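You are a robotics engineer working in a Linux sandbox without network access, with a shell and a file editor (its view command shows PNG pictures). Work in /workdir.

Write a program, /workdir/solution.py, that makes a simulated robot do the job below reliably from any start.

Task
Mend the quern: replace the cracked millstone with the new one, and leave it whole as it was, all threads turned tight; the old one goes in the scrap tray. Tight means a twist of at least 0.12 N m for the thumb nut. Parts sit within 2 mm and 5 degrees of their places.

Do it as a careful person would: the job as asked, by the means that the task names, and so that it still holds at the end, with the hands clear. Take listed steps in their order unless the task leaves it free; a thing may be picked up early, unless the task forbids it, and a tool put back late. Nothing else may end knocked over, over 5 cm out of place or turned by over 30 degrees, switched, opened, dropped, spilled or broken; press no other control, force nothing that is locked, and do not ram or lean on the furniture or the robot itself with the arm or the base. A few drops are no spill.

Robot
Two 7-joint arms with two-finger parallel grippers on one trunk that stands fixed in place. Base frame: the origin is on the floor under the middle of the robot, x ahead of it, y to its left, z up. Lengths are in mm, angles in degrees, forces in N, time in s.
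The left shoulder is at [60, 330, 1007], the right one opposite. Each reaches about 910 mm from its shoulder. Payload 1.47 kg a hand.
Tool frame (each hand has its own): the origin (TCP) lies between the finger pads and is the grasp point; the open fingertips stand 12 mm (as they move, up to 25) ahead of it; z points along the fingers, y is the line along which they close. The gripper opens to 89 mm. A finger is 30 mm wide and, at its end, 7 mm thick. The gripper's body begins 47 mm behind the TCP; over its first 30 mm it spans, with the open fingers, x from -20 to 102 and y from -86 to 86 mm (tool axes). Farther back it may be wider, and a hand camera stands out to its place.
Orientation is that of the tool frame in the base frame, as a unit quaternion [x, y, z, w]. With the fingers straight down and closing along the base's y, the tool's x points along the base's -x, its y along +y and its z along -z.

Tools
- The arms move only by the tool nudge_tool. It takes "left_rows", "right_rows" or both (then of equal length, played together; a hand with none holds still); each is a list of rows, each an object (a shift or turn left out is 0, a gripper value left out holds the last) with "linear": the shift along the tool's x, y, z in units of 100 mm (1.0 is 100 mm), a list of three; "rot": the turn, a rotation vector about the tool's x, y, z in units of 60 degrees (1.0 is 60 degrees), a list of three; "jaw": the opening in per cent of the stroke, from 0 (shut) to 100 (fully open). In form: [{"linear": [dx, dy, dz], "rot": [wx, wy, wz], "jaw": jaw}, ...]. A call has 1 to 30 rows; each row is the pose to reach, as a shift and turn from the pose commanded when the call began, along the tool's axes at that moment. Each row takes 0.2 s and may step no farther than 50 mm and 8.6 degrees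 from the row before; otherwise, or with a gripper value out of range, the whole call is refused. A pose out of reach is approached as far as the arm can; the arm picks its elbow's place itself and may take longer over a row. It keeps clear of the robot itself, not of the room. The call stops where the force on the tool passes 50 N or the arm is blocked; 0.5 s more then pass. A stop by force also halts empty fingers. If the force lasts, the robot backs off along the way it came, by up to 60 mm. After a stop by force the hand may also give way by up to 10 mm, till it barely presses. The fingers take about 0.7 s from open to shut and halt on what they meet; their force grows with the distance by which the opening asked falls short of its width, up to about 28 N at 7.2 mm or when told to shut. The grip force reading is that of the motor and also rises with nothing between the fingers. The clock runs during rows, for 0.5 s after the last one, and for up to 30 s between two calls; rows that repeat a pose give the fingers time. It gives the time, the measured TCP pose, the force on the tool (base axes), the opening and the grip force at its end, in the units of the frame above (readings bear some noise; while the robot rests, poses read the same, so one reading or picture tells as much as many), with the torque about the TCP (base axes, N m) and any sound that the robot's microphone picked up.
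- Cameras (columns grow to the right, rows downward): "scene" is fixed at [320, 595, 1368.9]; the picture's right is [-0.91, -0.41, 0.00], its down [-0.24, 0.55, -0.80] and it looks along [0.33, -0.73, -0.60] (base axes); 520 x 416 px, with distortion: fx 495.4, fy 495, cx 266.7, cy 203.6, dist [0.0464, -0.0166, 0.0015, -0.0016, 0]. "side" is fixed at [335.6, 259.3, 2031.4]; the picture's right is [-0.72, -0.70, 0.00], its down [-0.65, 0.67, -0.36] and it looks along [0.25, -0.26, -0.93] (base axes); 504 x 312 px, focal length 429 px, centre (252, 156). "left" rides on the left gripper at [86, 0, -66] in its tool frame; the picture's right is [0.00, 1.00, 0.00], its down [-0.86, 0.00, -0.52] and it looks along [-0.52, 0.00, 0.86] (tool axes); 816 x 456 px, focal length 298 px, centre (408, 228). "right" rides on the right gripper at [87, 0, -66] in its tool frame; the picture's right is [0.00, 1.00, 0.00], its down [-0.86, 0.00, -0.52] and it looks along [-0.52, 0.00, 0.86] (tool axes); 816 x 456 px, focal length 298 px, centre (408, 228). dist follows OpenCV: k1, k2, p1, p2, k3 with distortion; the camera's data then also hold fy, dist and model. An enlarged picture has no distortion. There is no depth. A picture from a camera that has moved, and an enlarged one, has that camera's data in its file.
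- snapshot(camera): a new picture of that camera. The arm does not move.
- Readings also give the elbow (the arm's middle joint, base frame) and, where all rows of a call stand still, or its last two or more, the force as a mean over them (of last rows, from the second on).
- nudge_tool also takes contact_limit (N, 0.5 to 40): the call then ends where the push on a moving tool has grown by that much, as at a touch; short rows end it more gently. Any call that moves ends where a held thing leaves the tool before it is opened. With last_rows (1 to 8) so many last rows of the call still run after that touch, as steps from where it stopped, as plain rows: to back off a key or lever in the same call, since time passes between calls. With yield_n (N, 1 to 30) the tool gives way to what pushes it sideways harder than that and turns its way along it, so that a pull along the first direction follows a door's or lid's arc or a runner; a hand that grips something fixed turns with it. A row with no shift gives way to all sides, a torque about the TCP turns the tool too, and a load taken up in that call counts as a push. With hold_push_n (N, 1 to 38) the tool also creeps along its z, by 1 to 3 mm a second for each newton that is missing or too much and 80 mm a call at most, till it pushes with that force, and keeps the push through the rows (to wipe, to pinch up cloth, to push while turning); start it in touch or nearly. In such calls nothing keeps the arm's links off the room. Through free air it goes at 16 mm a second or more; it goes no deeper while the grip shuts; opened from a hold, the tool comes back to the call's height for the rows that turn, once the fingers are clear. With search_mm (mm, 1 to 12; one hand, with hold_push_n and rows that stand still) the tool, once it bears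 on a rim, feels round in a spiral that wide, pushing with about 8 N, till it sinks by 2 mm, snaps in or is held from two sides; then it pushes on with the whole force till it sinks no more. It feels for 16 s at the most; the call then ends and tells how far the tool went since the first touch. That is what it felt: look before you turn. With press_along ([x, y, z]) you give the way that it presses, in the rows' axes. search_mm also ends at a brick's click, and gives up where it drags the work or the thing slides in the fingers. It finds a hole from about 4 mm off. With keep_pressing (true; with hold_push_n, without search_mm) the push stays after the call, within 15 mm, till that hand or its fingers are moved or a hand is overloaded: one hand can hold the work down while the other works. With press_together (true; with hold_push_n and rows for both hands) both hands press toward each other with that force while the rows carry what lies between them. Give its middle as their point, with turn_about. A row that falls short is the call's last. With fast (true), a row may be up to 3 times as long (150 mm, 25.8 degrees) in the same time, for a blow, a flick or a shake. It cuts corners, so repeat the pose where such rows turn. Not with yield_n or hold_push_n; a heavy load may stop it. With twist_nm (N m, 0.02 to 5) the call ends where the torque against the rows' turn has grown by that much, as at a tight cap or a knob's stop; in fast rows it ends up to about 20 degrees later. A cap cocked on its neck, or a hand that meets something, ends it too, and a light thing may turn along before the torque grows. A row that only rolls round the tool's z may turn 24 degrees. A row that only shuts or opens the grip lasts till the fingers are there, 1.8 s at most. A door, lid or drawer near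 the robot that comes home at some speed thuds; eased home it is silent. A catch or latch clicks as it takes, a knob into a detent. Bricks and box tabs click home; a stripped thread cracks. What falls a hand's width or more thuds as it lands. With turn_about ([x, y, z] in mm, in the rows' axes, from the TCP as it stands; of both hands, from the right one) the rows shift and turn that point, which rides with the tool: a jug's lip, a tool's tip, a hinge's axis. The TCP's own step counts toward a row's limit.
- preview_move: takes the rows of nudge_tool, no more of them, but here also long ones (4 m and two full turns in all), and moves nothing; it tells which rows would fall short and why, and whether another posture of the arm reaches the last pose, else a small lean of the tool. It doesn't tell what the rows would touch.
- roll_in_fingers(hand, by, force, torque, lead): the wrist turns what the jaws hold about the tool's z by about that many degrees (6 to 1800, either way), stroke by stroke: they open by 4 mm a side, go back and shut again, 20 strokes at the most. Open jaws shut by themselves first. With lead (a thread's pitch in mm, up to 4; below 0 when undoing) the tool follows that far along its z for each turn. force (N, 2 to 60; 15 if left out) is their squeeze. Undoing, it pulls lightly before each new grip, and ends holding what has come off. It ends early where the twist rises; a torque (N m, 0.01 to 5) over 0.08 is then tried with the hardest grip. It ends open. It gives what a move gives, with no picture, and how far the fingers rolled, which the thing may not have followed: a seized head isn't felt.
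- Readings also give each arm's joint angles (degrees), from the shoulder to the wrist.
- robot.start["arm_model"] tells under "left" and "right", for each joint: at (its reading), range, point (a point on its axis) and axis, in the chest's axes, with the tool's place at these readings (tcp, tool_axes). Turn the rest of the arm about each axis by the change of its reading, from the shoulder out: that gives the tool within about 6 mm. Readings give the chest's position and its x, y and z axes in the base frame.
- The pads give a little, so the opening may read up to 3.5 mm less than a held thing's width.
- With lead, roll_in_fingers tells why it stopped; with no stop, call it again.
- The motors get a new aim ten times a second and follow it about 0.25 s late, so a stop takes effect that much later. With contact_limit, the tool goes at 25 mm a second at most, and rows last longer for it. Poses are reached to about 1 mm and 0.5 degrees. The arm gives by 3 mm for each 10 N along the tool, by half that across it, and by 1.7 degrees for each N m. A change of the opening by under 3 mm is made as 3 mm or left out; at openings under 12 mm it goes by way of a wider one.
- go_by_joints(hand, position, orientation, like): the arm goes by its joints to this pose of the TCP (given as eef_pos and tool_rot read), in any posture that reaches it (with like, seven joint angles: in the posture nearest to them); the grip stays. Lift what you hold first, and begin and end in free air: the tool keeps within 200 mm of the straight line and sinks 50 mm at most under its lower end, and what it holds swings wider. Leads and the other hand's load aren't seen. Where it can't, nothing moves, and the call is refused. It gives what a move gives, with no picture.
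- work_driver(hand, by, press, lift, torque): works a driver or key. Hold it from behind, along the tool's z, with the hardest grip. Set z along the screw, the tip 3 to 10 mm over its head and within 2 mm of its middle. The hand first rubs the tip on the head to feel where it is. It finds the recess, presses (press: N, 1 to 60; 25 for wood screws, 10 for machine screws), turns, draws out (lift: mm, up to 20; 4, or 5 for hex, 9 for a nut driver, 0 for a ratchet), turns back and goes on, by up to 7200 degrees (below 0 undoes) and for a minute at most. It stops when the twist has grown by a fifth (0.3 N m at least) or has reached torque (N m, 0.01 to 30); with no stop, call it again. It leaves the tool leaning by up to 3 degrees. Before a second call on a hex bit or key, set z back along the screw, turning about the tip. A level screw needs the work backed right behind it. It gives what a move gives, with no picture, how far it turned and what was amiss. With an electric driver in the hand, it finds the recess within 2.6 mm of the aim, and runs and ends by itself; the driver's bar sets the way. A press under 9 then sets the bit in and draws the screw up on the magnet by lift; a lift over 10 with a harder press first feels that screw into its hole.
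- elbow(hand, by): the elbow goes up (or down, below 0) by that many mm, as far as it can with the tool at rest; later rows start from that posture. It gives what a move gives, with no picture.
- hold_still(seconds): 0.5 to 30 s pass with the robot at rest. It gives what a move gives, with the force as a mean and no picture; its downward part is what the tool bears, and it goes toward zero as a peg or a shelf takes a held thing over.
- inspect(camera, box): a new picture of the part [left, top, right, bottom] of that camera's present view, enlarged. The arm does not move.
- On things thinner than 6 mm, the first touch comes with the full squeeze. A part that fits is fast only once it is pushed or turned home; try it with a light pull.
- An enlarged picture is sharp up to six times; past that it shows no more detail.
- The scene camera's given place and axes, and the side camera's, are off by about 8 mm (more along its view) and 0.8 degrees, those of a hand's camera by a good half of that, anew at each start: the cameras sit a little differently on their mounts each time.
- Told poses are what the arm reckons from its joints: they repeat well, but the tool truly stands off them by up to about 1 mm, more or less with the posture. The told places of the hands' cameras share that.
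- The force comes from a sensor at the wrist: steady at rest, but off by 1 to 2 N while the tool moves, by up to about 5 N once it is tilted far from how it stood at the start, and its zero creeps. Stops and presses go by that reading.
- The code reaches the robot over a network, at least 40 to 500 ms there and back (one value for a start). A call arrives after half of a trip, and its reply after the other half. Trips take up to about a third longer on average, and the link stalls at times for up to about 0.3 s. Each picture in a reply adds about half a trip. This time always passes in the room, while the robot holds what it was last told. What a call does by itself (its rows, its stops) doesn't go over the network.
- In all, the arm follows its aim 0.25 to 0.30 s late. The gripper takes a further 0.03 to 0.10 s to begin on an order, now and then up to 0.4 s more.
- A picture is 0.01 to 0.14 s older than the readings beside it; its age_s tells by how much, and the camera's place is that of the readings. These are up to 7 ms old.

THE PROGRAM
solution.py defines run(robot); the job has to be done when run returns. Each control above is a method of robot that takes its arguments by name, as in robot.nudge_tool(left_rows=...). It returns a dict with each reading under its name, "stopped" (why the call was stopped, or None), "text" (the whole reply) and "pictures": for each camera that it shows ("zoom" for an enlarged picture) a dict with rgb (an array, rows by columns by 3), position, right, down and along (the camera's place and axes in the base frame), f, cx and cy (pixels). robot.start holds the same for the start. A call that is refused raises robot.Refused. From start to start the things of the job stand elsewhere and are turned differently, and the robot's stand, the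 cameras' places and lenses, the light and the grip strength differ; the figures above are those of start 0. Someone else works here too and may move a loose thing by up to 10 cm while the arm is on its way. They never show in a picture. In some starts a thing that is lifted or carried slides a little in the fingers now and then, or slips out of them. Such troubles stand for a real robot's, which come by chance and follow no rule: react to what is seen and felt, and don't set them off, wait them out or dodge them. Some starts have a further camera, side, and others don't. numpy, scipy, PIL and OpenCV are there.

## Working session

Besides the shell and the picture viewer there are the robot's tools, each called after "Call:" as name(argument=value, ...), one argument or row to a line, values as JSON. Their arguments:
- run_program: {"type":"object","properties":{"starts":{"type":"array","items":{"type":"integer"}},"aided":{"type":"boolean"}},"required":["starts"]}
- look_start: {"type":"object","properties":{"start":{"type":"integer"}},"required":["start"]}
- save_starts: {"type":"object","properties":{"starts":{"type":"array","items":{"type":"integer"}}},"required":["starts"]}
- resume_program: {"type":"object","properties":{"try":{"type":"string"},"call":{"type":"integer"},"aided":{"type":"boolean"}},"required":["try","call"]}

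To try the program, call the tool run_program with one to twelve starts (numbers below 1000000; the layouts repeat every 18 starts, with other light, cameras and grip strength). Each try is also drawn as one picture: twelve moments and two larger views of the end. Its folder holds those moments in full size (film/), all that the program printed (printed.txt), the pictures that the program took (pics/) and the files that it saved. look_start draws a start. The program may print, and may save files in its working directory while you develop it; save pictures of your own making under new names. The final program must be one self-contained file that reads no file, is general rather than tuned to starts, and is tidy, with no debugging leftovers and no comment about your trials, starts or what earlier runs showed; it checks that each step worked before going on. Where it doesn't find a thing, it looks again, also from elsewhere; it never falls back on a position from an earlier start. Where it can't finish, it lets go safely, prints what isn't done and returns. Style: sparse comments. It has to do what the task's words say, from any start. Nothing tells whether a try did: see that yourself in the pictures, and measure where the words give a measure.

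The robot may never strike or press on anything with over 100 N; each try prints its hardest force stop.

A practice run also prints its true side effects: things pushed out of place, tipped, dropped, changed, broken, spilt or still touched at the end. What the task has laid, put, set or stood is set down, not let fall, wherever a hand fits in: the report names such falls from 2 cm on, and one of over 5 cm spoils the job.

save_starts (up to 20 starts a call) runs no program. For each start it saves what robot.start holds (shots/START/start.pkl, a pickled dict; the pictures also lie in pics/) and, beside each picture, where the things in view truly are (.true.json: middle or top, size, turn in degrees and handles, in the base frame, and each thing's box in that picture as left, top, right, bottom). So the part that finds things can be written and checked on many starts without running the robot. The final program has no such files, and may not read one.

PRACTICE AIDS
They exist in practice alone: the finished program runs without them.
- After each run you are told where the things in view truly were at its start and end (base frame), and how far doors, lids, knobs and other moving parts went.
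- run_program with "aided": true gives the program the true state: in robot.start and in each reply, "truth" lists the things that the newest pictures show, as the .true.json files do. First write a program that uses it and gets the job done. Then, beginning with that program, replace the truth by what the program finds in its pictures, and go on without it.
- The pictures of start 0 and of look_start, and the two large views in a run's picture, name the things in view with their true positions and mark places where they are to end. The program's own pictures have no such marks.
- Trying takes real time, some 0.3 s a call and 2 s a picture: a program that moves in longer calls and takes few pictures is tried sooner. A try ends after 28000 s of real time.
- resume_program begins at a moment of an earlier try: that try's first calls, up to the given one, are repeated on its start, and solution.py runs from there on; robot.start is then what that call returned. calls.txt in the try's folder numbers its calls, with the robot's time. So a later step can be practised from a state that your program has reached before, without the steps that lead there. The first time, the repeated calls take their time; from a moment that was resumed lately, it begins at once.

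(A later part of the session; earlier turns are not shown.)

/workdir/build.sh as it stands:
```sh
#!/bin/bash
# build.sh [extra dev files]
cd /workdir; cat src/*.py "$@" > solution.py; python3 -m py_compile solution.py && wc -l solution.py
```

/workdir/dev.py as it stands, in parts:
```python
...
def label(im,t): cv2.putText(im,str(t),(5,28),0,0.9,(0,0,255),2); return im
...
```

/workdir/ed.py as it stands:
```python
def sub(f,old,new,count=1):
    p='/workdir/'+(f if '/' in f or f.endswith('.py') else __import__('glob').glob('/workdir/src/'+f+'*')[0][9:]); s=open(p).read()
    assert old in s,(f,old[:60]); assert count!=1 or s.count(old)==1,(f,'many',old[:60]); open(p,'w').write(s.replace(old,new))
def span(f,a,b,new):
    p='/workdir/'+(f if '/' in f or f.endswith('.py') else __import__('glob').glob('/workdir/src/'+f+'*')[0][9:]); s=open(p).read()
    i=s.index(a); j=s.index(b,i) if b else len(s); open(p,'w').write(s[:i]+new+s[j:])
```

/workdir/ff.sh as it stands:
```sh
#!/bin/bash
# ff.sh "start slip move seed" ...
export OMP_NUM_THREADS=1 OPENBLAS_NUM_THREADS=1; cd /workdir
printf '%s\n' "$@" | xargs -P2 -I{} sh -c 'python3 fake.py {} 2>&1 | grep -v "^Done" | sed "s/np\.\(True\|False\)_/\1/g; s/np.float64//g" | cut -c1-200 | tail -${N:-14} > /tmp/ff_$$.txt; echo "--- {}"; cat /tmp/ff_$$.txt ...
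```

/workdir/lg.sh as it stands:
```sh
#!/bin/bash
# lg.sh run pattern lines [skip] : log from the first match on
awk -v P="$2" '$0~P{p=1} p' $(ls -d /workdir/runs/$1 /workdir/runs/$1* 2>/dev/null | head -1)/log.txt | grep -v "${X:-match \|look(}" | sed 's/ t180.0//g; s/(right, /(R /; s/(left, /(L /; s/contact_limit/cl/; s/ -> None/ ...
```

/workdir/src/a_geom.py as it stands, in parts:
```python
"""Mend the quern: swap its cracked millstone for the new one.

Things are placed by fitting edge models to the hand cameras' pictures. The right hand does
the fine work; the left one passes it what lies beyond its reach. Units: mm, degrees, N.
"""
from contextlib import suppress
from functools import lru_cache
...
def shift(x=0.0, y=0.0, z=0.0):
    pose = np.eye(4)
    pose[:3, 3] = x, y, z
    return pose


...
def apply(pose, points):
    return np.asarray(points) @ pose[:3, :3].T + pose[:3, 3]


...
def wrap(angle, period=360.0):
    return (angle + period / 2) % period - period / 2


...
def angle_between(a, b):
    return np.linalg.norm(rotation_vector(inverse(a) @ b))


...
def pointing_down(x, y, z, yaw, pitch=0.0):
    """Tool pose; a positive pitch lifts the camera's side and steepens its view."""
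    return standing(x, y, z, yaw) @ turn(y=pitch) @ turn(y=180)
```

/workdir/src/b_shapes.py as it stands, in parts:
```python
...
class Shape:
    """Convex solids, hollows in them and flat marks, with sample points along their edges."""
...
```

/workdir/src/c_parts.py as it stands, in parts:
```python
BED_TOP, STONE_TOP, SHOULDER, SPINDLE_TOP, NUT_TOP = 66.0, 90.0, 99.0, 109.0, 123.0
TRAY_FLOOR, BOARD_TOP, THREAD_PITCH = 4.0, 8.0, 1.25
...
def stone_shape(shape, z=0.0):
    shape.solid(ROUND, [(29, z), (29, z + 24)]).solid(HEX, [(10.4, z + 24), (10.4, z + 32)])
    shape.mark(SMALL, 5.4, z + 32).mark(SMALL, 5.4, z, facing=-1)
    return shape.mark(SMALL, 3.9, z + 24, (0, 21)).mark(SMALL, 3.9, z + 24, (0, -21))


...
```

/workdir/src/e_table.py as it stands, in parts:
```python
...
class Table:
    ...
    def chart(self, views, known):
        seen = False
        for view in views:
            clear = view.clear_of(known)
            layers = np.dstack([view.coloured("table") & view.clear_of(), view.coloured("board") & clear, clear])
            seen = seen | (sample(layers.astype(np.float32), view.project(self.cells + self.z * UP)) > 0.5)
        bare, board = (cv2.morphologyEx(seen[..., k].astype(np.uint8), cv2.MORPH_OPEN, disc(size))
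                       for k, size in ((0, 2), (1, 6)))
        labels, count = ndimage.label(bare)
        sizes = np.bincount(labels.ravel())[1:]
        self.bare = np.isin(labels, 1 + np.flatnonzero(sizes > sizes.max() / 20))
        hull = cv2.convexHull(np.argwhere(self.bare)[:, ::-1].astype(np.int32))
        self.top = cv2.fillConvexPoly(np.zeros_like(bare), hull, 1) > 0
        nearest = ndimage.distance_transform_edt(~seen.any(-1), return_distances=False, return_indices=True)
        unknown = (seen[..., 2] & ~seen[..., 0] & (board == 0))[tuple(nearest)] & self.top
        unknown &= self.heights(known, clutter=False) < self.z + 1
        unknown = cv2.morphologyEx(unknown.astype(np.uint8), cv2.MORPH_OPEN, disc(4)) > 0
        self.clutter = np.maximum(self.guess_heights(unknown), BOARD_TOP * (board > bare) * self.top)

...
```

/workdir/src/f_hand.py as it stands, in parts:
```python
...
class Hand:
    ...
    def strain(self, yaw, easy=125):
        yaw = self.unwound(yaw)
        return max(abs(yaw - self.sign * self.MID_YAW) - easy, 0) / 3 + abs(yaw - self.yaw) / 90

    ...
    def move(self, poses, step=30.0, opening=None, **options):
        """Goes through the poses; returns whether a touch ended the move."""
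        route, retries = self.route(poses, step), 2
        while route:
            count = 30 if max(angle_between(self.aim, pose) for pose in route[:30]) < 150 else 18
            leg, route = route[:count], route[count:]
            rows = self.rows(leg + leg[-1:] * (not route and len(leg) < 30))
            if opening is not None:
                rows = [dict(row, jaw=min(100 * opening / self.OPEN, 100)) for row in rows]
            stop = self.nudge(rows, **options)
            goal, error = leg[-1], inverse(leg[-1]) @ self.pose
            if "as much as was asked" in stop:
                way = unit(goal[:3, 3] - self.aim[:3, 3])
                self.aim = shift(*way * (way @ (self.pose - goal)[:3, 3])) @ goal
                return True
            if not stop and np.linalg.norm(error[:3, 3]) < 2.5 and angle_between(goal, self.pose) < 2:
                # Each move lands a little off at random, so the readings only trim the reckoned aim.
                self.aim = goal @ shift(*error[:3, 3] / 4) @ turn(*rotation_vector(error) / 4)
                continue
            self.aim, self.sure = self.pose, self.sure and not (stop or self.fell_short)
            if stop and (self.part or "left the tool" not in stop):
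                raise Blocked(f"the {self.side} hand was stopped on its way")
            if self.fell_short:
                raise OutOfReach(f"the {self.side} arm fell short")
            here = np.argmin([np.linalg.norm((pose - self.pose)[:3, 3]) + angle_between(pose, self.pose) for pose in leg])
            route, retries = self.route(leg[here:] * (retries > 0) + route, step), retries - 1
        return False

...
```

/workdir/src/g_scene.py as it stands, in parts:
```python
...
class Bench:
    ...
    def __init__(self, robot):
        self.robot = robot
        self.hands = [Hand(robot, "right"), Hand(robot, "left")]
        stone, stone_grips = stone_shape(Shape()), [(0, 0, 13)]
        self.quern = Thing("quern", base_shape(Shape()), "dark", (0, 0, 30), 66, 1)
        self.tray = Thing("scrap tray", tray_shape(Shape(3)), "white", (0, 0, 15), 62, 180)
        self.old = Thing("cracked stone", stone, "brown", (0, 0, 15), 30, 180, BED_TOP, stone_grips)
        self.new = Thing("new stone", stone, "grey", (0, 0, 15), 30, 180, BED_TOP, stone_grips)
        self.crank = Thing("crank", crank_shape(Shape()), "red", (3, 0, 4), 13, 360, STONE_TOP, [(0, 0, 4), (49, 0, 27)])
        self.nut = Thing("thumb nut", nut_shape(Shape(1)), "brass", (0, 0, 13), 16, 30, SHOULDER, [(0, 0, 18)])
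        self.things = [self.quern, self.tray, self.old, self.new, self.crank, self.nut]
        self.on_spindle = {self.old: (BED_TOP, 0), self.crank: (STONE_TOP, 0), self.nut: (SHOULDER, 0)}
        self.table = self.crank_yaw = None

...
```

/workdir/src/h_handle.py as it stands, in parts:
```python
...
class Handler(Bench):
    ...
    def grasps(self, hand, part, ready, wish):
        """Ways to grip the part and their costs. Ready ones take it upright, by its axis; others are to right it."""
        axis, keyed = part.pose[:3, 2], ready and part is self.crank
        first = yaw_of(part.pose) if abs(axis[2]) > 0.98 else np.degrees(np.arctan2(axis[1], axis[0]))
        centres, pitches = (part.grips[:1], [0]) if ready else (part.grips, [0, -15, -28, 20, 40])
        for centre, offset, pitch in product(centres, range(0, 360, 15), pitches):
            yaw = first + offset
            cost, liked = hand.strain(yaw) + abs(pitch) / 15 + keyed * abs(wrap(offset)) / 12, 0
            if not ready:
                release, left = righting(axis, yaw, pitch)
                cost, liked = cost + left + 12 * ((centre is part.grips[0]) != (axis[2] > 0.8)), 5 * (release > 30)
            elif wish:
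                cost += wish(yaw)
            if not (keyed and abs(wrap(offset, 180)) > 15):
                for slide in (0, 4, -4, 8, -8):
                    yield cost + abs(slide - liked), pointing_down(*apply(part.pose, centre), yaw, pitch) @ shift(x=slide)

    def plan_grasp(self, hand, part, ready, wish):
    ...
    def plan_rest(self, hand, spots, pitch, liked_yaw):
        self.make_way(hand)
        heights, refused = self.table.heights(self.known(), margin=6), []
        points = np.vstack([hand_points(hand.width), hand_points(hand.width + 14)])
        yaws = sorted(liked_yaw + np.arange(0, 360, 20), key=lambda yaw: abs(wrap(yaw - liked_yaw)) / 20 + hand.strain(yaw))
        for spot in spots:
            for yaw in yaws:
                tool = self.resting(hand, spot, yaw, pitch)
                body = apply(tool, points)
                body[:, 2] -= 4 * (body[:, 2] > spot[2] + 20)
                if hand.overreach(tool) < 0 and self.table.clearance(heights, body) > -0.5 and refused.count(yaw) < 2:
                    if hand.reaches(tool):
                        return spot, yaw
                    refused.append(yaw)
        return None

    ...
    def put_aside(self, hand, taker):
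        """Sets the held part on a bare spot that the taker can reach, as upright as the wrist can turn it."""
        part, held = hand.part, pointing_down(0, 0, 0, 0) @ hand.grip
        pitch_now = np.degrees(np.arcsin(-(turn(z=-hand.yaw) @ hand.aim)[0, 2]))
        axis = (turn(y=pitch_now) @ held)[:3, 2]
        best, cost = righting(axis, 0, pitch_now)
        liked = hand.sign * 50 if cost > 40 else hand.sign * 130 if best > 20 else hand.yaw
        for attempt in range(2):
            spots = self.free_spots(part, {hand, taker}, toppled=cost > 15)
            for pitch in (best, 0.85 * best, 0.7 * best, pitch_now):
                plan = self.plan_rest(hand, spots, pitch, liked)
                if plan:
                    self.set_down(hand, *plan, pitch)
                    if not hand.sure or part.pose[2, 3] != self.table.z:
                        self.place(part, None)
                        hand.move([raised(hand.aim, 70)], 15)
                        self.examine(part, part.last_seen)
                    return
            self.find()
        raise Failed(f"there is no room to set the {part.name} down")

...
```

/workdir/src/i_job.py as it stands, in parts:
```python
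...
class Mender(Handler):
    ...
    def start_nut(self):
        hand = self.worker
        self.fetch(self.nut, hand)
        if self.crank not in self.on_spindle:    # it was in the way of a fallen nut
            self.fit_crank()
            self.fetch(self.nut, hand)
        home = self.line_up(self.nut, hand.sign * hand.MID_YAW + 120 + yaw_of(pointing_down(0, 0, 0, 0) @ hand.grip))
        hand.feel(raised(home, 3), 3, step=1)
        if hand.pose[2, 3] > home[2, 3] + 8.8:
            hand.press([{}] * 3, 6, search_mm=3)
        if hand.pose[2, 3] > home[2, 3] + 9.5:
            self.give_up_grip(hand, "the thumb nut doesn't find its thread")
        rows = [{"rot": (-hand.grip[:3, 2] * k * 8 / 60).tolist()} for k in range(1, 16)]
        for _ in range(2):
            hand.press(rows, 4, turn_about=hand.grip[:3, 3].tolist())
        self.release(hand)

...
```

```bash
cd /workdir && python3 - <<'E'
from ed import *
sub('f','''            here = np.argmin([np.linalg.norm((pose - self.pose)[:3, 3]) + angle_between(pose, self.pose) for pose in leg])
            route, retries = self.route(leg[here:] * (retries > 0) + route, step), retries - 1
''','''            gaps = [np.linalg.norm((pose - self.pose)[:3, 3]) + angle_between(pose, self.pose) for pose in leg]
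            route, retries = self.route(leg[np.argmin(gaps):] * (retries > 0) + route, step), retries - 1
''')
sub('g','''        stone, stone_grips = stone_shape(Shape()), [(0, 0, 13)]
''','''        stone, stone_grips, crank_grips = stone_shape(Shape()), [(0, 0, 13)], [(0, 0, 4), (49, 0, 27)]
''')
sub('g','STONE_TOP, [(0, 0, 4), (49, 0, 27)])','STONE_TOP, crank_grips)')
sub('h','''                for slide in (0, 4, -4, 8, -8):
                    yield cost + abs(slide - liked), pointing_down(*apply(part.pose, centre), yaw, pitch) @ shift(x=slide)
''','''                tool = pointing_down(*apply(part.pose, centre), yaw, pitch)
                for slide in (0, 4, -4, 8, -8):
                    yield cost + abs(slide - liked), tool @ shift(x=slide)
''')
sub('h','''        yaws = sorted(liked_yaw + np.arange(0, 360, 20), key=lambda yaw: abs(wrap(yaw - liked_yaw)) / 20 + hand.strain(yaw))
''','''        yaws = sorted(liked_yaw + np.arange(-180, 180, 20),
                      key=lambda yaw: abs(yaw - liked_yaw) / 20 + hand.strain(yaw))
''')
sub('h','''        for attempt in range(2):
            spots = self.free_spots''','''        for _ in range(2):
            spots = self.free_spots''')
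sub('e','''        labels, count = ndimage.label(bare)
''','''        labels = ndimage.label(bare)[0]
''')
sub('c','''BED_TOP, STONE_TOP, SHOULDER''','''# ---------------------------------------------------------------- the quern, the tray and the hand

BED_TOP, STONE_TOP, SHOULDER''')
span('a','"""Mend','from contextlib','''"""Mend the quern: swap its cracked millstone for the new one.

Things are placed by fitting edge models to the hand cameras' pictures. The hand that reaches
the quern works on it; the other one passes on what lies beyond its reach. Units: mm, degrees, N.
"""
''')
E
./build.sh; N=12 ./ff.sh "3 0 0 0" "8 0.025 0.003 2"
```

```text
1533 solution.py
--- 3 0 0 0
VERDICT 3 OK {'new': True, 'crank': True, 'nut': True, 'old': True, 'yaw': (0.1), 't': 544}
--- 8 0.025 0.003 2
   [28] MOVED new
   [353] SLIP nut
   [353] nut fell 11, tilt 180 -> 180
Trying again: the thumb nut slipped out of the fingers.
   [401] nut fell -0, tilt 180 -> 180
   [432] nut fell 10, tilt 92 -> 92
   [494] SLIP nut
   [494] nut fell 16, tilt 0 -> 0
Trying again: the thumb nut slipped out of the fingers.
VERDICT 8 OK {'new': True, 'crank': True, 'nut': True, 'old': True, 'yaw': (0.2), 't': 681}
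```

```bash
cd /workdir && ./build.sh devsrc/debug.py
```

```text
1661 solution.py
```

Call:
run_program(
  starts=[216,206,214,209,207,203,205,201],
)

```text
start 216: the program ran to its end; ended at 970 s after 212 calls; force stops 0; side effects: none; picture: runs/014_start216/film.png
truly, at the start (base frame, mm): spice quern middle [602.0, -42.0, 794.0], turned -123.0 degrees; new millstone middle [625.0, 224.0, 764.0], turned -32.0 degrees; quern crank middle [590.0, -60.0, 851.0], turned -123.0 degrees; thumb nut middle [602.0, -42.0, 851.0], turned -123.0 degrees; cracked millstone middle [602.0, -42.0, 822.0], turned -123.0 degrees; quern scrap top [669.0, -261.0, 744.0], turned -86.0 degrees; cherry jar middle [590.0, -440.0, 777.0], turned -103.0 degrees; scrap tray middle [669.0, -261.0, 753.0], turned -86.0 degrees; quern parts board middle [707.0, 206.0, 744.0], turned -77.0 degrees
truly, at the end (base frame, mm): spice quern middle [602.0, -42.0, 794.0], turned -120.0 degrees; new millstone middle [602.0, -42.0, 822.0], turned 59.0 degrees; quern crank middle [591.0, -61.0, 851.0], turned -120.0 degrees; thumb nut middle [602.0, -42.0, 851.0], turned 43.0 degrees; cracked millstone middle [672.0, -261.0, 760.0], turned -121.0 degrees; quern scrap top [669.0, -261.0, 744.0], turned -86.0 degrees; cherry jar middle [590.0, -440.0, 777.0], turned -103.0 degrees; scrap tray middle [669.0, -261.0, 753.0], turned -86.0 degrees
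Done: take off the thumb nut.
Done: take off the crank.
Done: put the cracked stone in the scrap tray.
Done: fit the new stone.
Done: fit the crank.
Done: screw the thumb nut tight.
Done: see that the cracked stone is still in the tray.

start 206: the program ran to its end; ended at 743 s after 105 calls; force stops 0; side effects: none; picture: runs/014_start206/film.png
truly, at the start (base frame, mm): spice quern middle [520.0, 13.0, 794.0], turned -109.0 degrees; new millstone middle [497.0, 180.0, 764.0], turned -134.0 degrees; quern crank middle [513.0, -8.0, 851.0], turned -109.0 degrees; thumb nut middle [520.0, 13.0, 851.0], turned -109.0 degrees; cracked millstone middle [520.0, 13.0, 822.0], turned -109.0 degrees; quern scrap top [577.0, -205.0, 744.0], turned -110.0 degrees; quern parts board middle [516.0, 242.0, 744.0], turned -74.0 degrees; scrap tray middle [577.0, -205.0, 753.0], turned -110.0 degrees; cherry jar middle [490.0, -390.0, 777.0], turned -103.0 degrees
truly, at the end (base frame, mm): spice quern middle [519.0, 12.0, 794.0], turned -104.0 degrees; new millstone middle [497.0, 180.0, 764.0], turned -134.0 degrees; quern crank middle [513.0, -9.0, 851.0], turned -105.0 degrees; thumb nut middle [519.0, 12.0, 859.0], turned -55.0 degrees; cracked millstone middle [519.0, 12.0, 822.0], turned -104.0 degrees; quern scrap top [577.0, -205.0, 744.0], turned -110.0 degrees; cherry jar middle [490.0, -390.0, 777.0], turned -103.0 degrees; quern parts board middle [516.0, 242.0, 744.0], turned -74.0 degrees; scrap tray middle [577.0, -205.0, 753.0], turned -110.0 degrees
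Stopped: the thumb nut doesn't come off. Not done: take off the thumb nut; take off the crank; put the cracked stone in the scrap tray; fit the new stone; fit the crank; screw the thumb nut tight; see that the cracked stone is still in the tray.

start 214: the program ran to its end; ended at 719 s after 185 calls; force stops 0; side effects: none; picture: runs/014_start214/film.png
truly, at the start (base frame, mm): spice quern middle [585.0, -43.0, 794.0], turned -87.0 degrees; new millstone middle [552.0, 116.0, 764.0], turned 166.0 degrees; quern crank middle [587.0, -65.0, 851.0], turned -87.0 degrees; thumb nut middle [585.0, -43.0, 851.0], turned -87.0 degrees; cracked millstone middle [585.0, -43.0, 822.0], turned -87.0 degrees; quern scrap top [526.0, -214.0, 744.0], turned -88.0 degrees; quern parts board middle [563.0, 169.0, 744.0], turned -66.0 degrees; scrap tray middle [526.0, -214.0, 753.0], turned -88.0 degrees; cherry jar middle [490.0, -440.0, 777.0], turned -103.0 degrees
truly, at the end (base frame, mm): spice quern middle [586.0, -43.0, 794.0], turned -87.0 degrees; new millstone middle [586.0, -43.0, 822.0], turned 94.0 degrees; quern crank middle [587.0, -64.0, 851.0], turned -87.0 degrees; thumb nut middle [586.0, -43.0, 851.0], turned 143.0 degrees; cracked millstone middle [526.0, -210.0, 760.0], turned -87.0 degrees; quern scrap top [526.0, -214.0, 744.0], turned -88.0 degrees; cherry jar middle [490.0, -440.0, 777.0], turned -103.0 degrees; scrap tray middle [526.0, -214.0, 753.0], turned -88.0 degrees; quern parts board middle [563.0, 169.0, 744.0], turned -66.0 degrees
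Done: take off the thumb nut.
Done: take off the crank.
Done: put the cracked stone in the scrap tray.
Done: fit the new stone.
Done: fit the crank.
Done: screw the thumb nut tight.
Done: see that the cracked stone is still in the tray.

start 209: the program ran to its end; ended at 700 s after 190 calls; force stops 0; side effects: none; picture: runs/014_start209/film.png
truly, at the start (base frame, mm): spice quern middle [512.0, -32.0, 794.0], turned -80.0 degrees; new millstone middle [542.0, 192.0, 764.0], turned -130.0 degrees; quern crank middle [516.0, -53.0, 851.0], turned -80.0 degrees; thumb nut middle [512.0, -32.0, 851.0], turned -80.0 degrees; cracked millstone middle [512.0, -32.0, 822.0], turned -80.0 degrees; quern scrap top [591.0, -251.0, 744.0], turned -94.0 degrees; scrap tray middle [591.0, -251.0, 753.0], turned -94.0 degrees; cherry jar middle [490.0, -440.0, 777.0], turned -103.0 degrees; quern parts board middle [597.0, 189.0, 744.0], turned -95.0 degrees
truly, at the end (base frame, mm): spice quern middle [512.0, -32.0, 794.0], turned -80.0 degrees; new millstone middle [513.0, -32.0, 822.0], turned -80.0 degrees; quern crank middle [517.0, -54.0, 851.0], turned -80.0 degrees; thumb nut middle [512.0, -32.0, 851.0], turned -17.0 degrees; cracked millstone middle [591.0, -248.0, 760.0], turned -79.0 degrees; quern scrap top [591.0, -251.0, 744.0], turned -94.0 degrees; cherry jar middle [490.0, -440.0, 777.0], turned -103.0 degrees; scrap tray middle [591.0, -251.0, 753.0], turned -94.0 degrees; quern parts board middle [597.0, 189.0, 744.0], turned -95.0 degrees
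Done: take off the thumb nut.
Done: take off the crank.
Done: put the cracked stone in the scrap tray.
Done: fit the new stone.
Done: fit the crank.
Done: screw the thumb nut tight.
Done: see that the cracked stone is still in the tray.

start 207: the program ran to its end; ended at 720 s after 204 calls; force stops 0; side effects: none; picture: runs/014_start207/film.png
truly, at the start (base frame, mm): spice quern middle [514.0, -41.0, 794.0], turned -97.0 degrees; new millstone middle [662.0, 156.0, 764.0], turned 162.0 degrees; quern crank middle [512.0, -63.0, 851.0], turned -97.0 degrees; thumb nut middle [514.0, -41.0, 851.0], turned -97.0 degrees; cracked millstone middle [514.0, -41.0, 822.0], turned -97.0 degrees; quern scrap top [534.0, -221.0, 744.0], turned -67.0 degrees; scrap tray middle [534.0, -221.0, 753.0], turned -67.0 degrees; cherry jar middle [490.0, -440.0, 777.0], turned -103.0 degrees; quern parts board middle [606.0, 195.0, 744.0], turned -88.0 degrees
truly, at the end (base frame, mm): spice quern middle [514.0, -41.0, 794.0], turned -97.0 degrees; new millstone middle [514.0, -41.0, 822.0], turned 83.0 degrees; quern crank middle [511.0, -63.0, 851.0], turned -97.0 degrees; thumb nut middle [514.0, -41.0, 851.0], turned -19.0 degrees; cracked millstone middle [535.0, -221.0, 760.0], turned -97.0 degrees; quern scrap top [534.0, -221.0, 744.0], turned -67.0 degrees; cherry jar middle [490.0, -440.0, 777.0], turned -103.0 degrees; scrap tray middle [534.0, -221.0, 753.0], turned -67.0 degrees; quern parts board middle [606.0, 195.0, 744.0], turned -88.0 degrees
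Done: take off the thumb nut.
Done: take off the crank.
Done: put the cracked stone in the scrap tray.
Done: fit the new stone.
Done: fit the crank.
Trying again: the thumb nut isn't where it was.
Done: screw the thumb nut tight.
Done: see that the cracked stone is still in the tray.

start 203: the program ran to its end; ended at 932 s after 253 calls; force stops 0; side effects: none; picture: runs/014_start203/film.png
truly, at the start (base frame, mm): spice quern middle [628.0, 3.0, 794.0], turned -87.0 degrees; new millstone middle [734.0, 315.0, 764.0], turned -58.0 degrees; quern crank middle [629.0, -18.0, 851.0], turned -87.0 degrees; thumb nut middle [628.0, 3.0, 851.0], turned -87.0 degrees; cracked millstone middle [628.0, 3.0, 822.0], turned -87.0 degrees; quern scrap top [638.0, -207.0, 744.0], turned -115.0 degrees; quern parts board middle [681.0, 230.0, 744.0], turned -88.0 degrees; scrap tray middle [638.0, -207.0, 753.0], turned -115.0 degrees
truly, at the end (base frame, mm): spice quern middle [628.0, 3.0, 794.0], turned -87.0 degrees; new millstone middle [628.0, 3.0, 822.0], turned -87.0 degrees; quern crank middle [630.0, -19.0, 851.0], turned -87.0 degrees; thumb nut middle [628.0, 3.0, 851.0], turned -75.0 degrees; cracked millstone middle [640.0, -204.0, 760.0], turned -89.0 degrees; quern scrap top [638.0, -207.0, 744.0], turned -115.0 degrees; cherry jar middle [590.0, -390.0, 777.0], turned -103.0 degrees; scrap tray middle [638.0, -207.0, 753.0], turned -115.0 degrees; quern parts board middle [681.0, 230.0, 744.0], turned -88.0 degrees
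Done: take off the thumb nut.
Done: take off the crank.
Done: put the cracked stone in the scrap tray.
Done: fit the new stone.
Done: fit the crank.
Trying again: the thumb nut slipped out of the fingers.
Done: screw the thumb nut tight.
Done: see that the cracked stone is still in the tray.

start 205: the program ran to its end; ended at 709 s after 203 calls; force stops 0; side effects: none; picture: runs/014_start205/film.png
truly, at the start (base frame, mm): spice quern middle [510.0, 20.0, 794.0], turned -78.0 degrees; new millstone middle [523.0, 305.0, 764.0], turned -82.0 degrees; quern crank middle [514.0, -2.0, 851.0], turned -78.0 degrees; thumb nut middle [510.0, 20.0, 851.0], turned -78.0 degrees; cracked millstone middle [510.0, 20.0, 822.0], turned -78.0 degrees; quern scrap top [556.0, -176.0, 744.0], turned -101.0 degrees; scrap tray middle [556.0, -176.0, 753.0], turned -101.0 degrees; cherry jar middle [490.0, -390.0, 777.0], turned -103.0 degrees; quern parts board middle [518.0, 251.0, 744.0], turned -71.0 degrees; quern leaflet middle [842.0, -26.0, 873.0], turned -104.0 degrees
truly, at the end (base frame, mm): spice quern middle [510.0, 20.0, 794.0], turned -78.0 degrees; new millstone middle [510.0, 19.0, 822.0], turned -79.0 degrees; quern crank middle [514.0, -2.0, 851.0], turned -78.0 degrees; thumb nut middle [510.0, 20.0, 851.0], turned 100.0 degrees; cracked millstone middle [556.0, -175.0, 760.0], turned -58.0 degrees; quern scrap top [556.0, -176.0, 744.0], turned -101.0 degrees; cherry jar middle [490.0, -390.0, 777.0], turned -103.0 degrees; quern parts board middle [517.0, 251.0, 744.0], turned -71.0 degrees; scrap tray middle [556.0, -176.0, 753.0], turned -101.0 degrees
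Done: take off the thumb nut.
Done: take off the crank.
Done: put the cracked stone in the scrap tray.
Done: fit the new stone.
Done: fit the crank.
Done: screw the thumb nut tight.
Done: see that the cracked stone is still in the tray.

start 201: the program ran to its end; ended at 817 s after 224 calls; force stops 0; side effects: none; picture: runs/014_start201/film.png
truly, at the start (base frame, mm): spice quern middle [682.0, -50.0, 794.0], turned -94.0 degrees; new millstone middle [610.0, 122.0, 764.0], turned 74.0 degrees; quern crank middle [681.0, -72.0, 851.0], turned -94.0 degrees; thumb nut middle [682.0, -50.0, 851.0], turned -94.0 degrees; cracked millstone middle [682.0, -50.0, 822.0], turned -94.0 degrees; quern scrap top [645.0, -244.0, 744.0], turned -106.0 degrees; scrap tray middle [645.0, -244.0, 753.0], turned -106.0 degrees; quern parts board middle [593.0, 183.0, 744.0], turned -107.0 degrees; cherry jar middle [590.0, -440.0, 777.0], turned -103.0 degrees
truly, at the end (base frame, mm): spice quern middle [682.0, -50.0, 794.0], turned -94.0 degrees; new millstone middle [682.0, -50.0, 822.0], turned 85.0 degrees; quern crank middle [681.0, -72.0, 851.0], turned -95.0 degrees; thumb nut middle [682.0, -50.0, 851.0], turned -33.0 degrees; cracked millstone middle [646.0, -240.0, 760.0], turned -95.0 degrees; quern scrap top [645.0, -244.0, 744.0], turned -106.0 degrees; cherry jar middle [590.0, -440.0, 777.0], turned -103.0 degrees; quern parts board middle [594.0, 182.0, 744.0], turned -107.0 degrees; scrap tray middle [645.0, -244.0, 753.0], turned -106.0 degrees
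Done: take off the thumb nut.
Done: take off the crank.
Done: put the cracked stone in the scrap tray.
Done: fit the new stone.
Trying again: the crank slipped out of the fingers.
Done: fit the crank.
Done: screw the thumb nut tight.
Done: see that the cracked stone is still in the tray.
```

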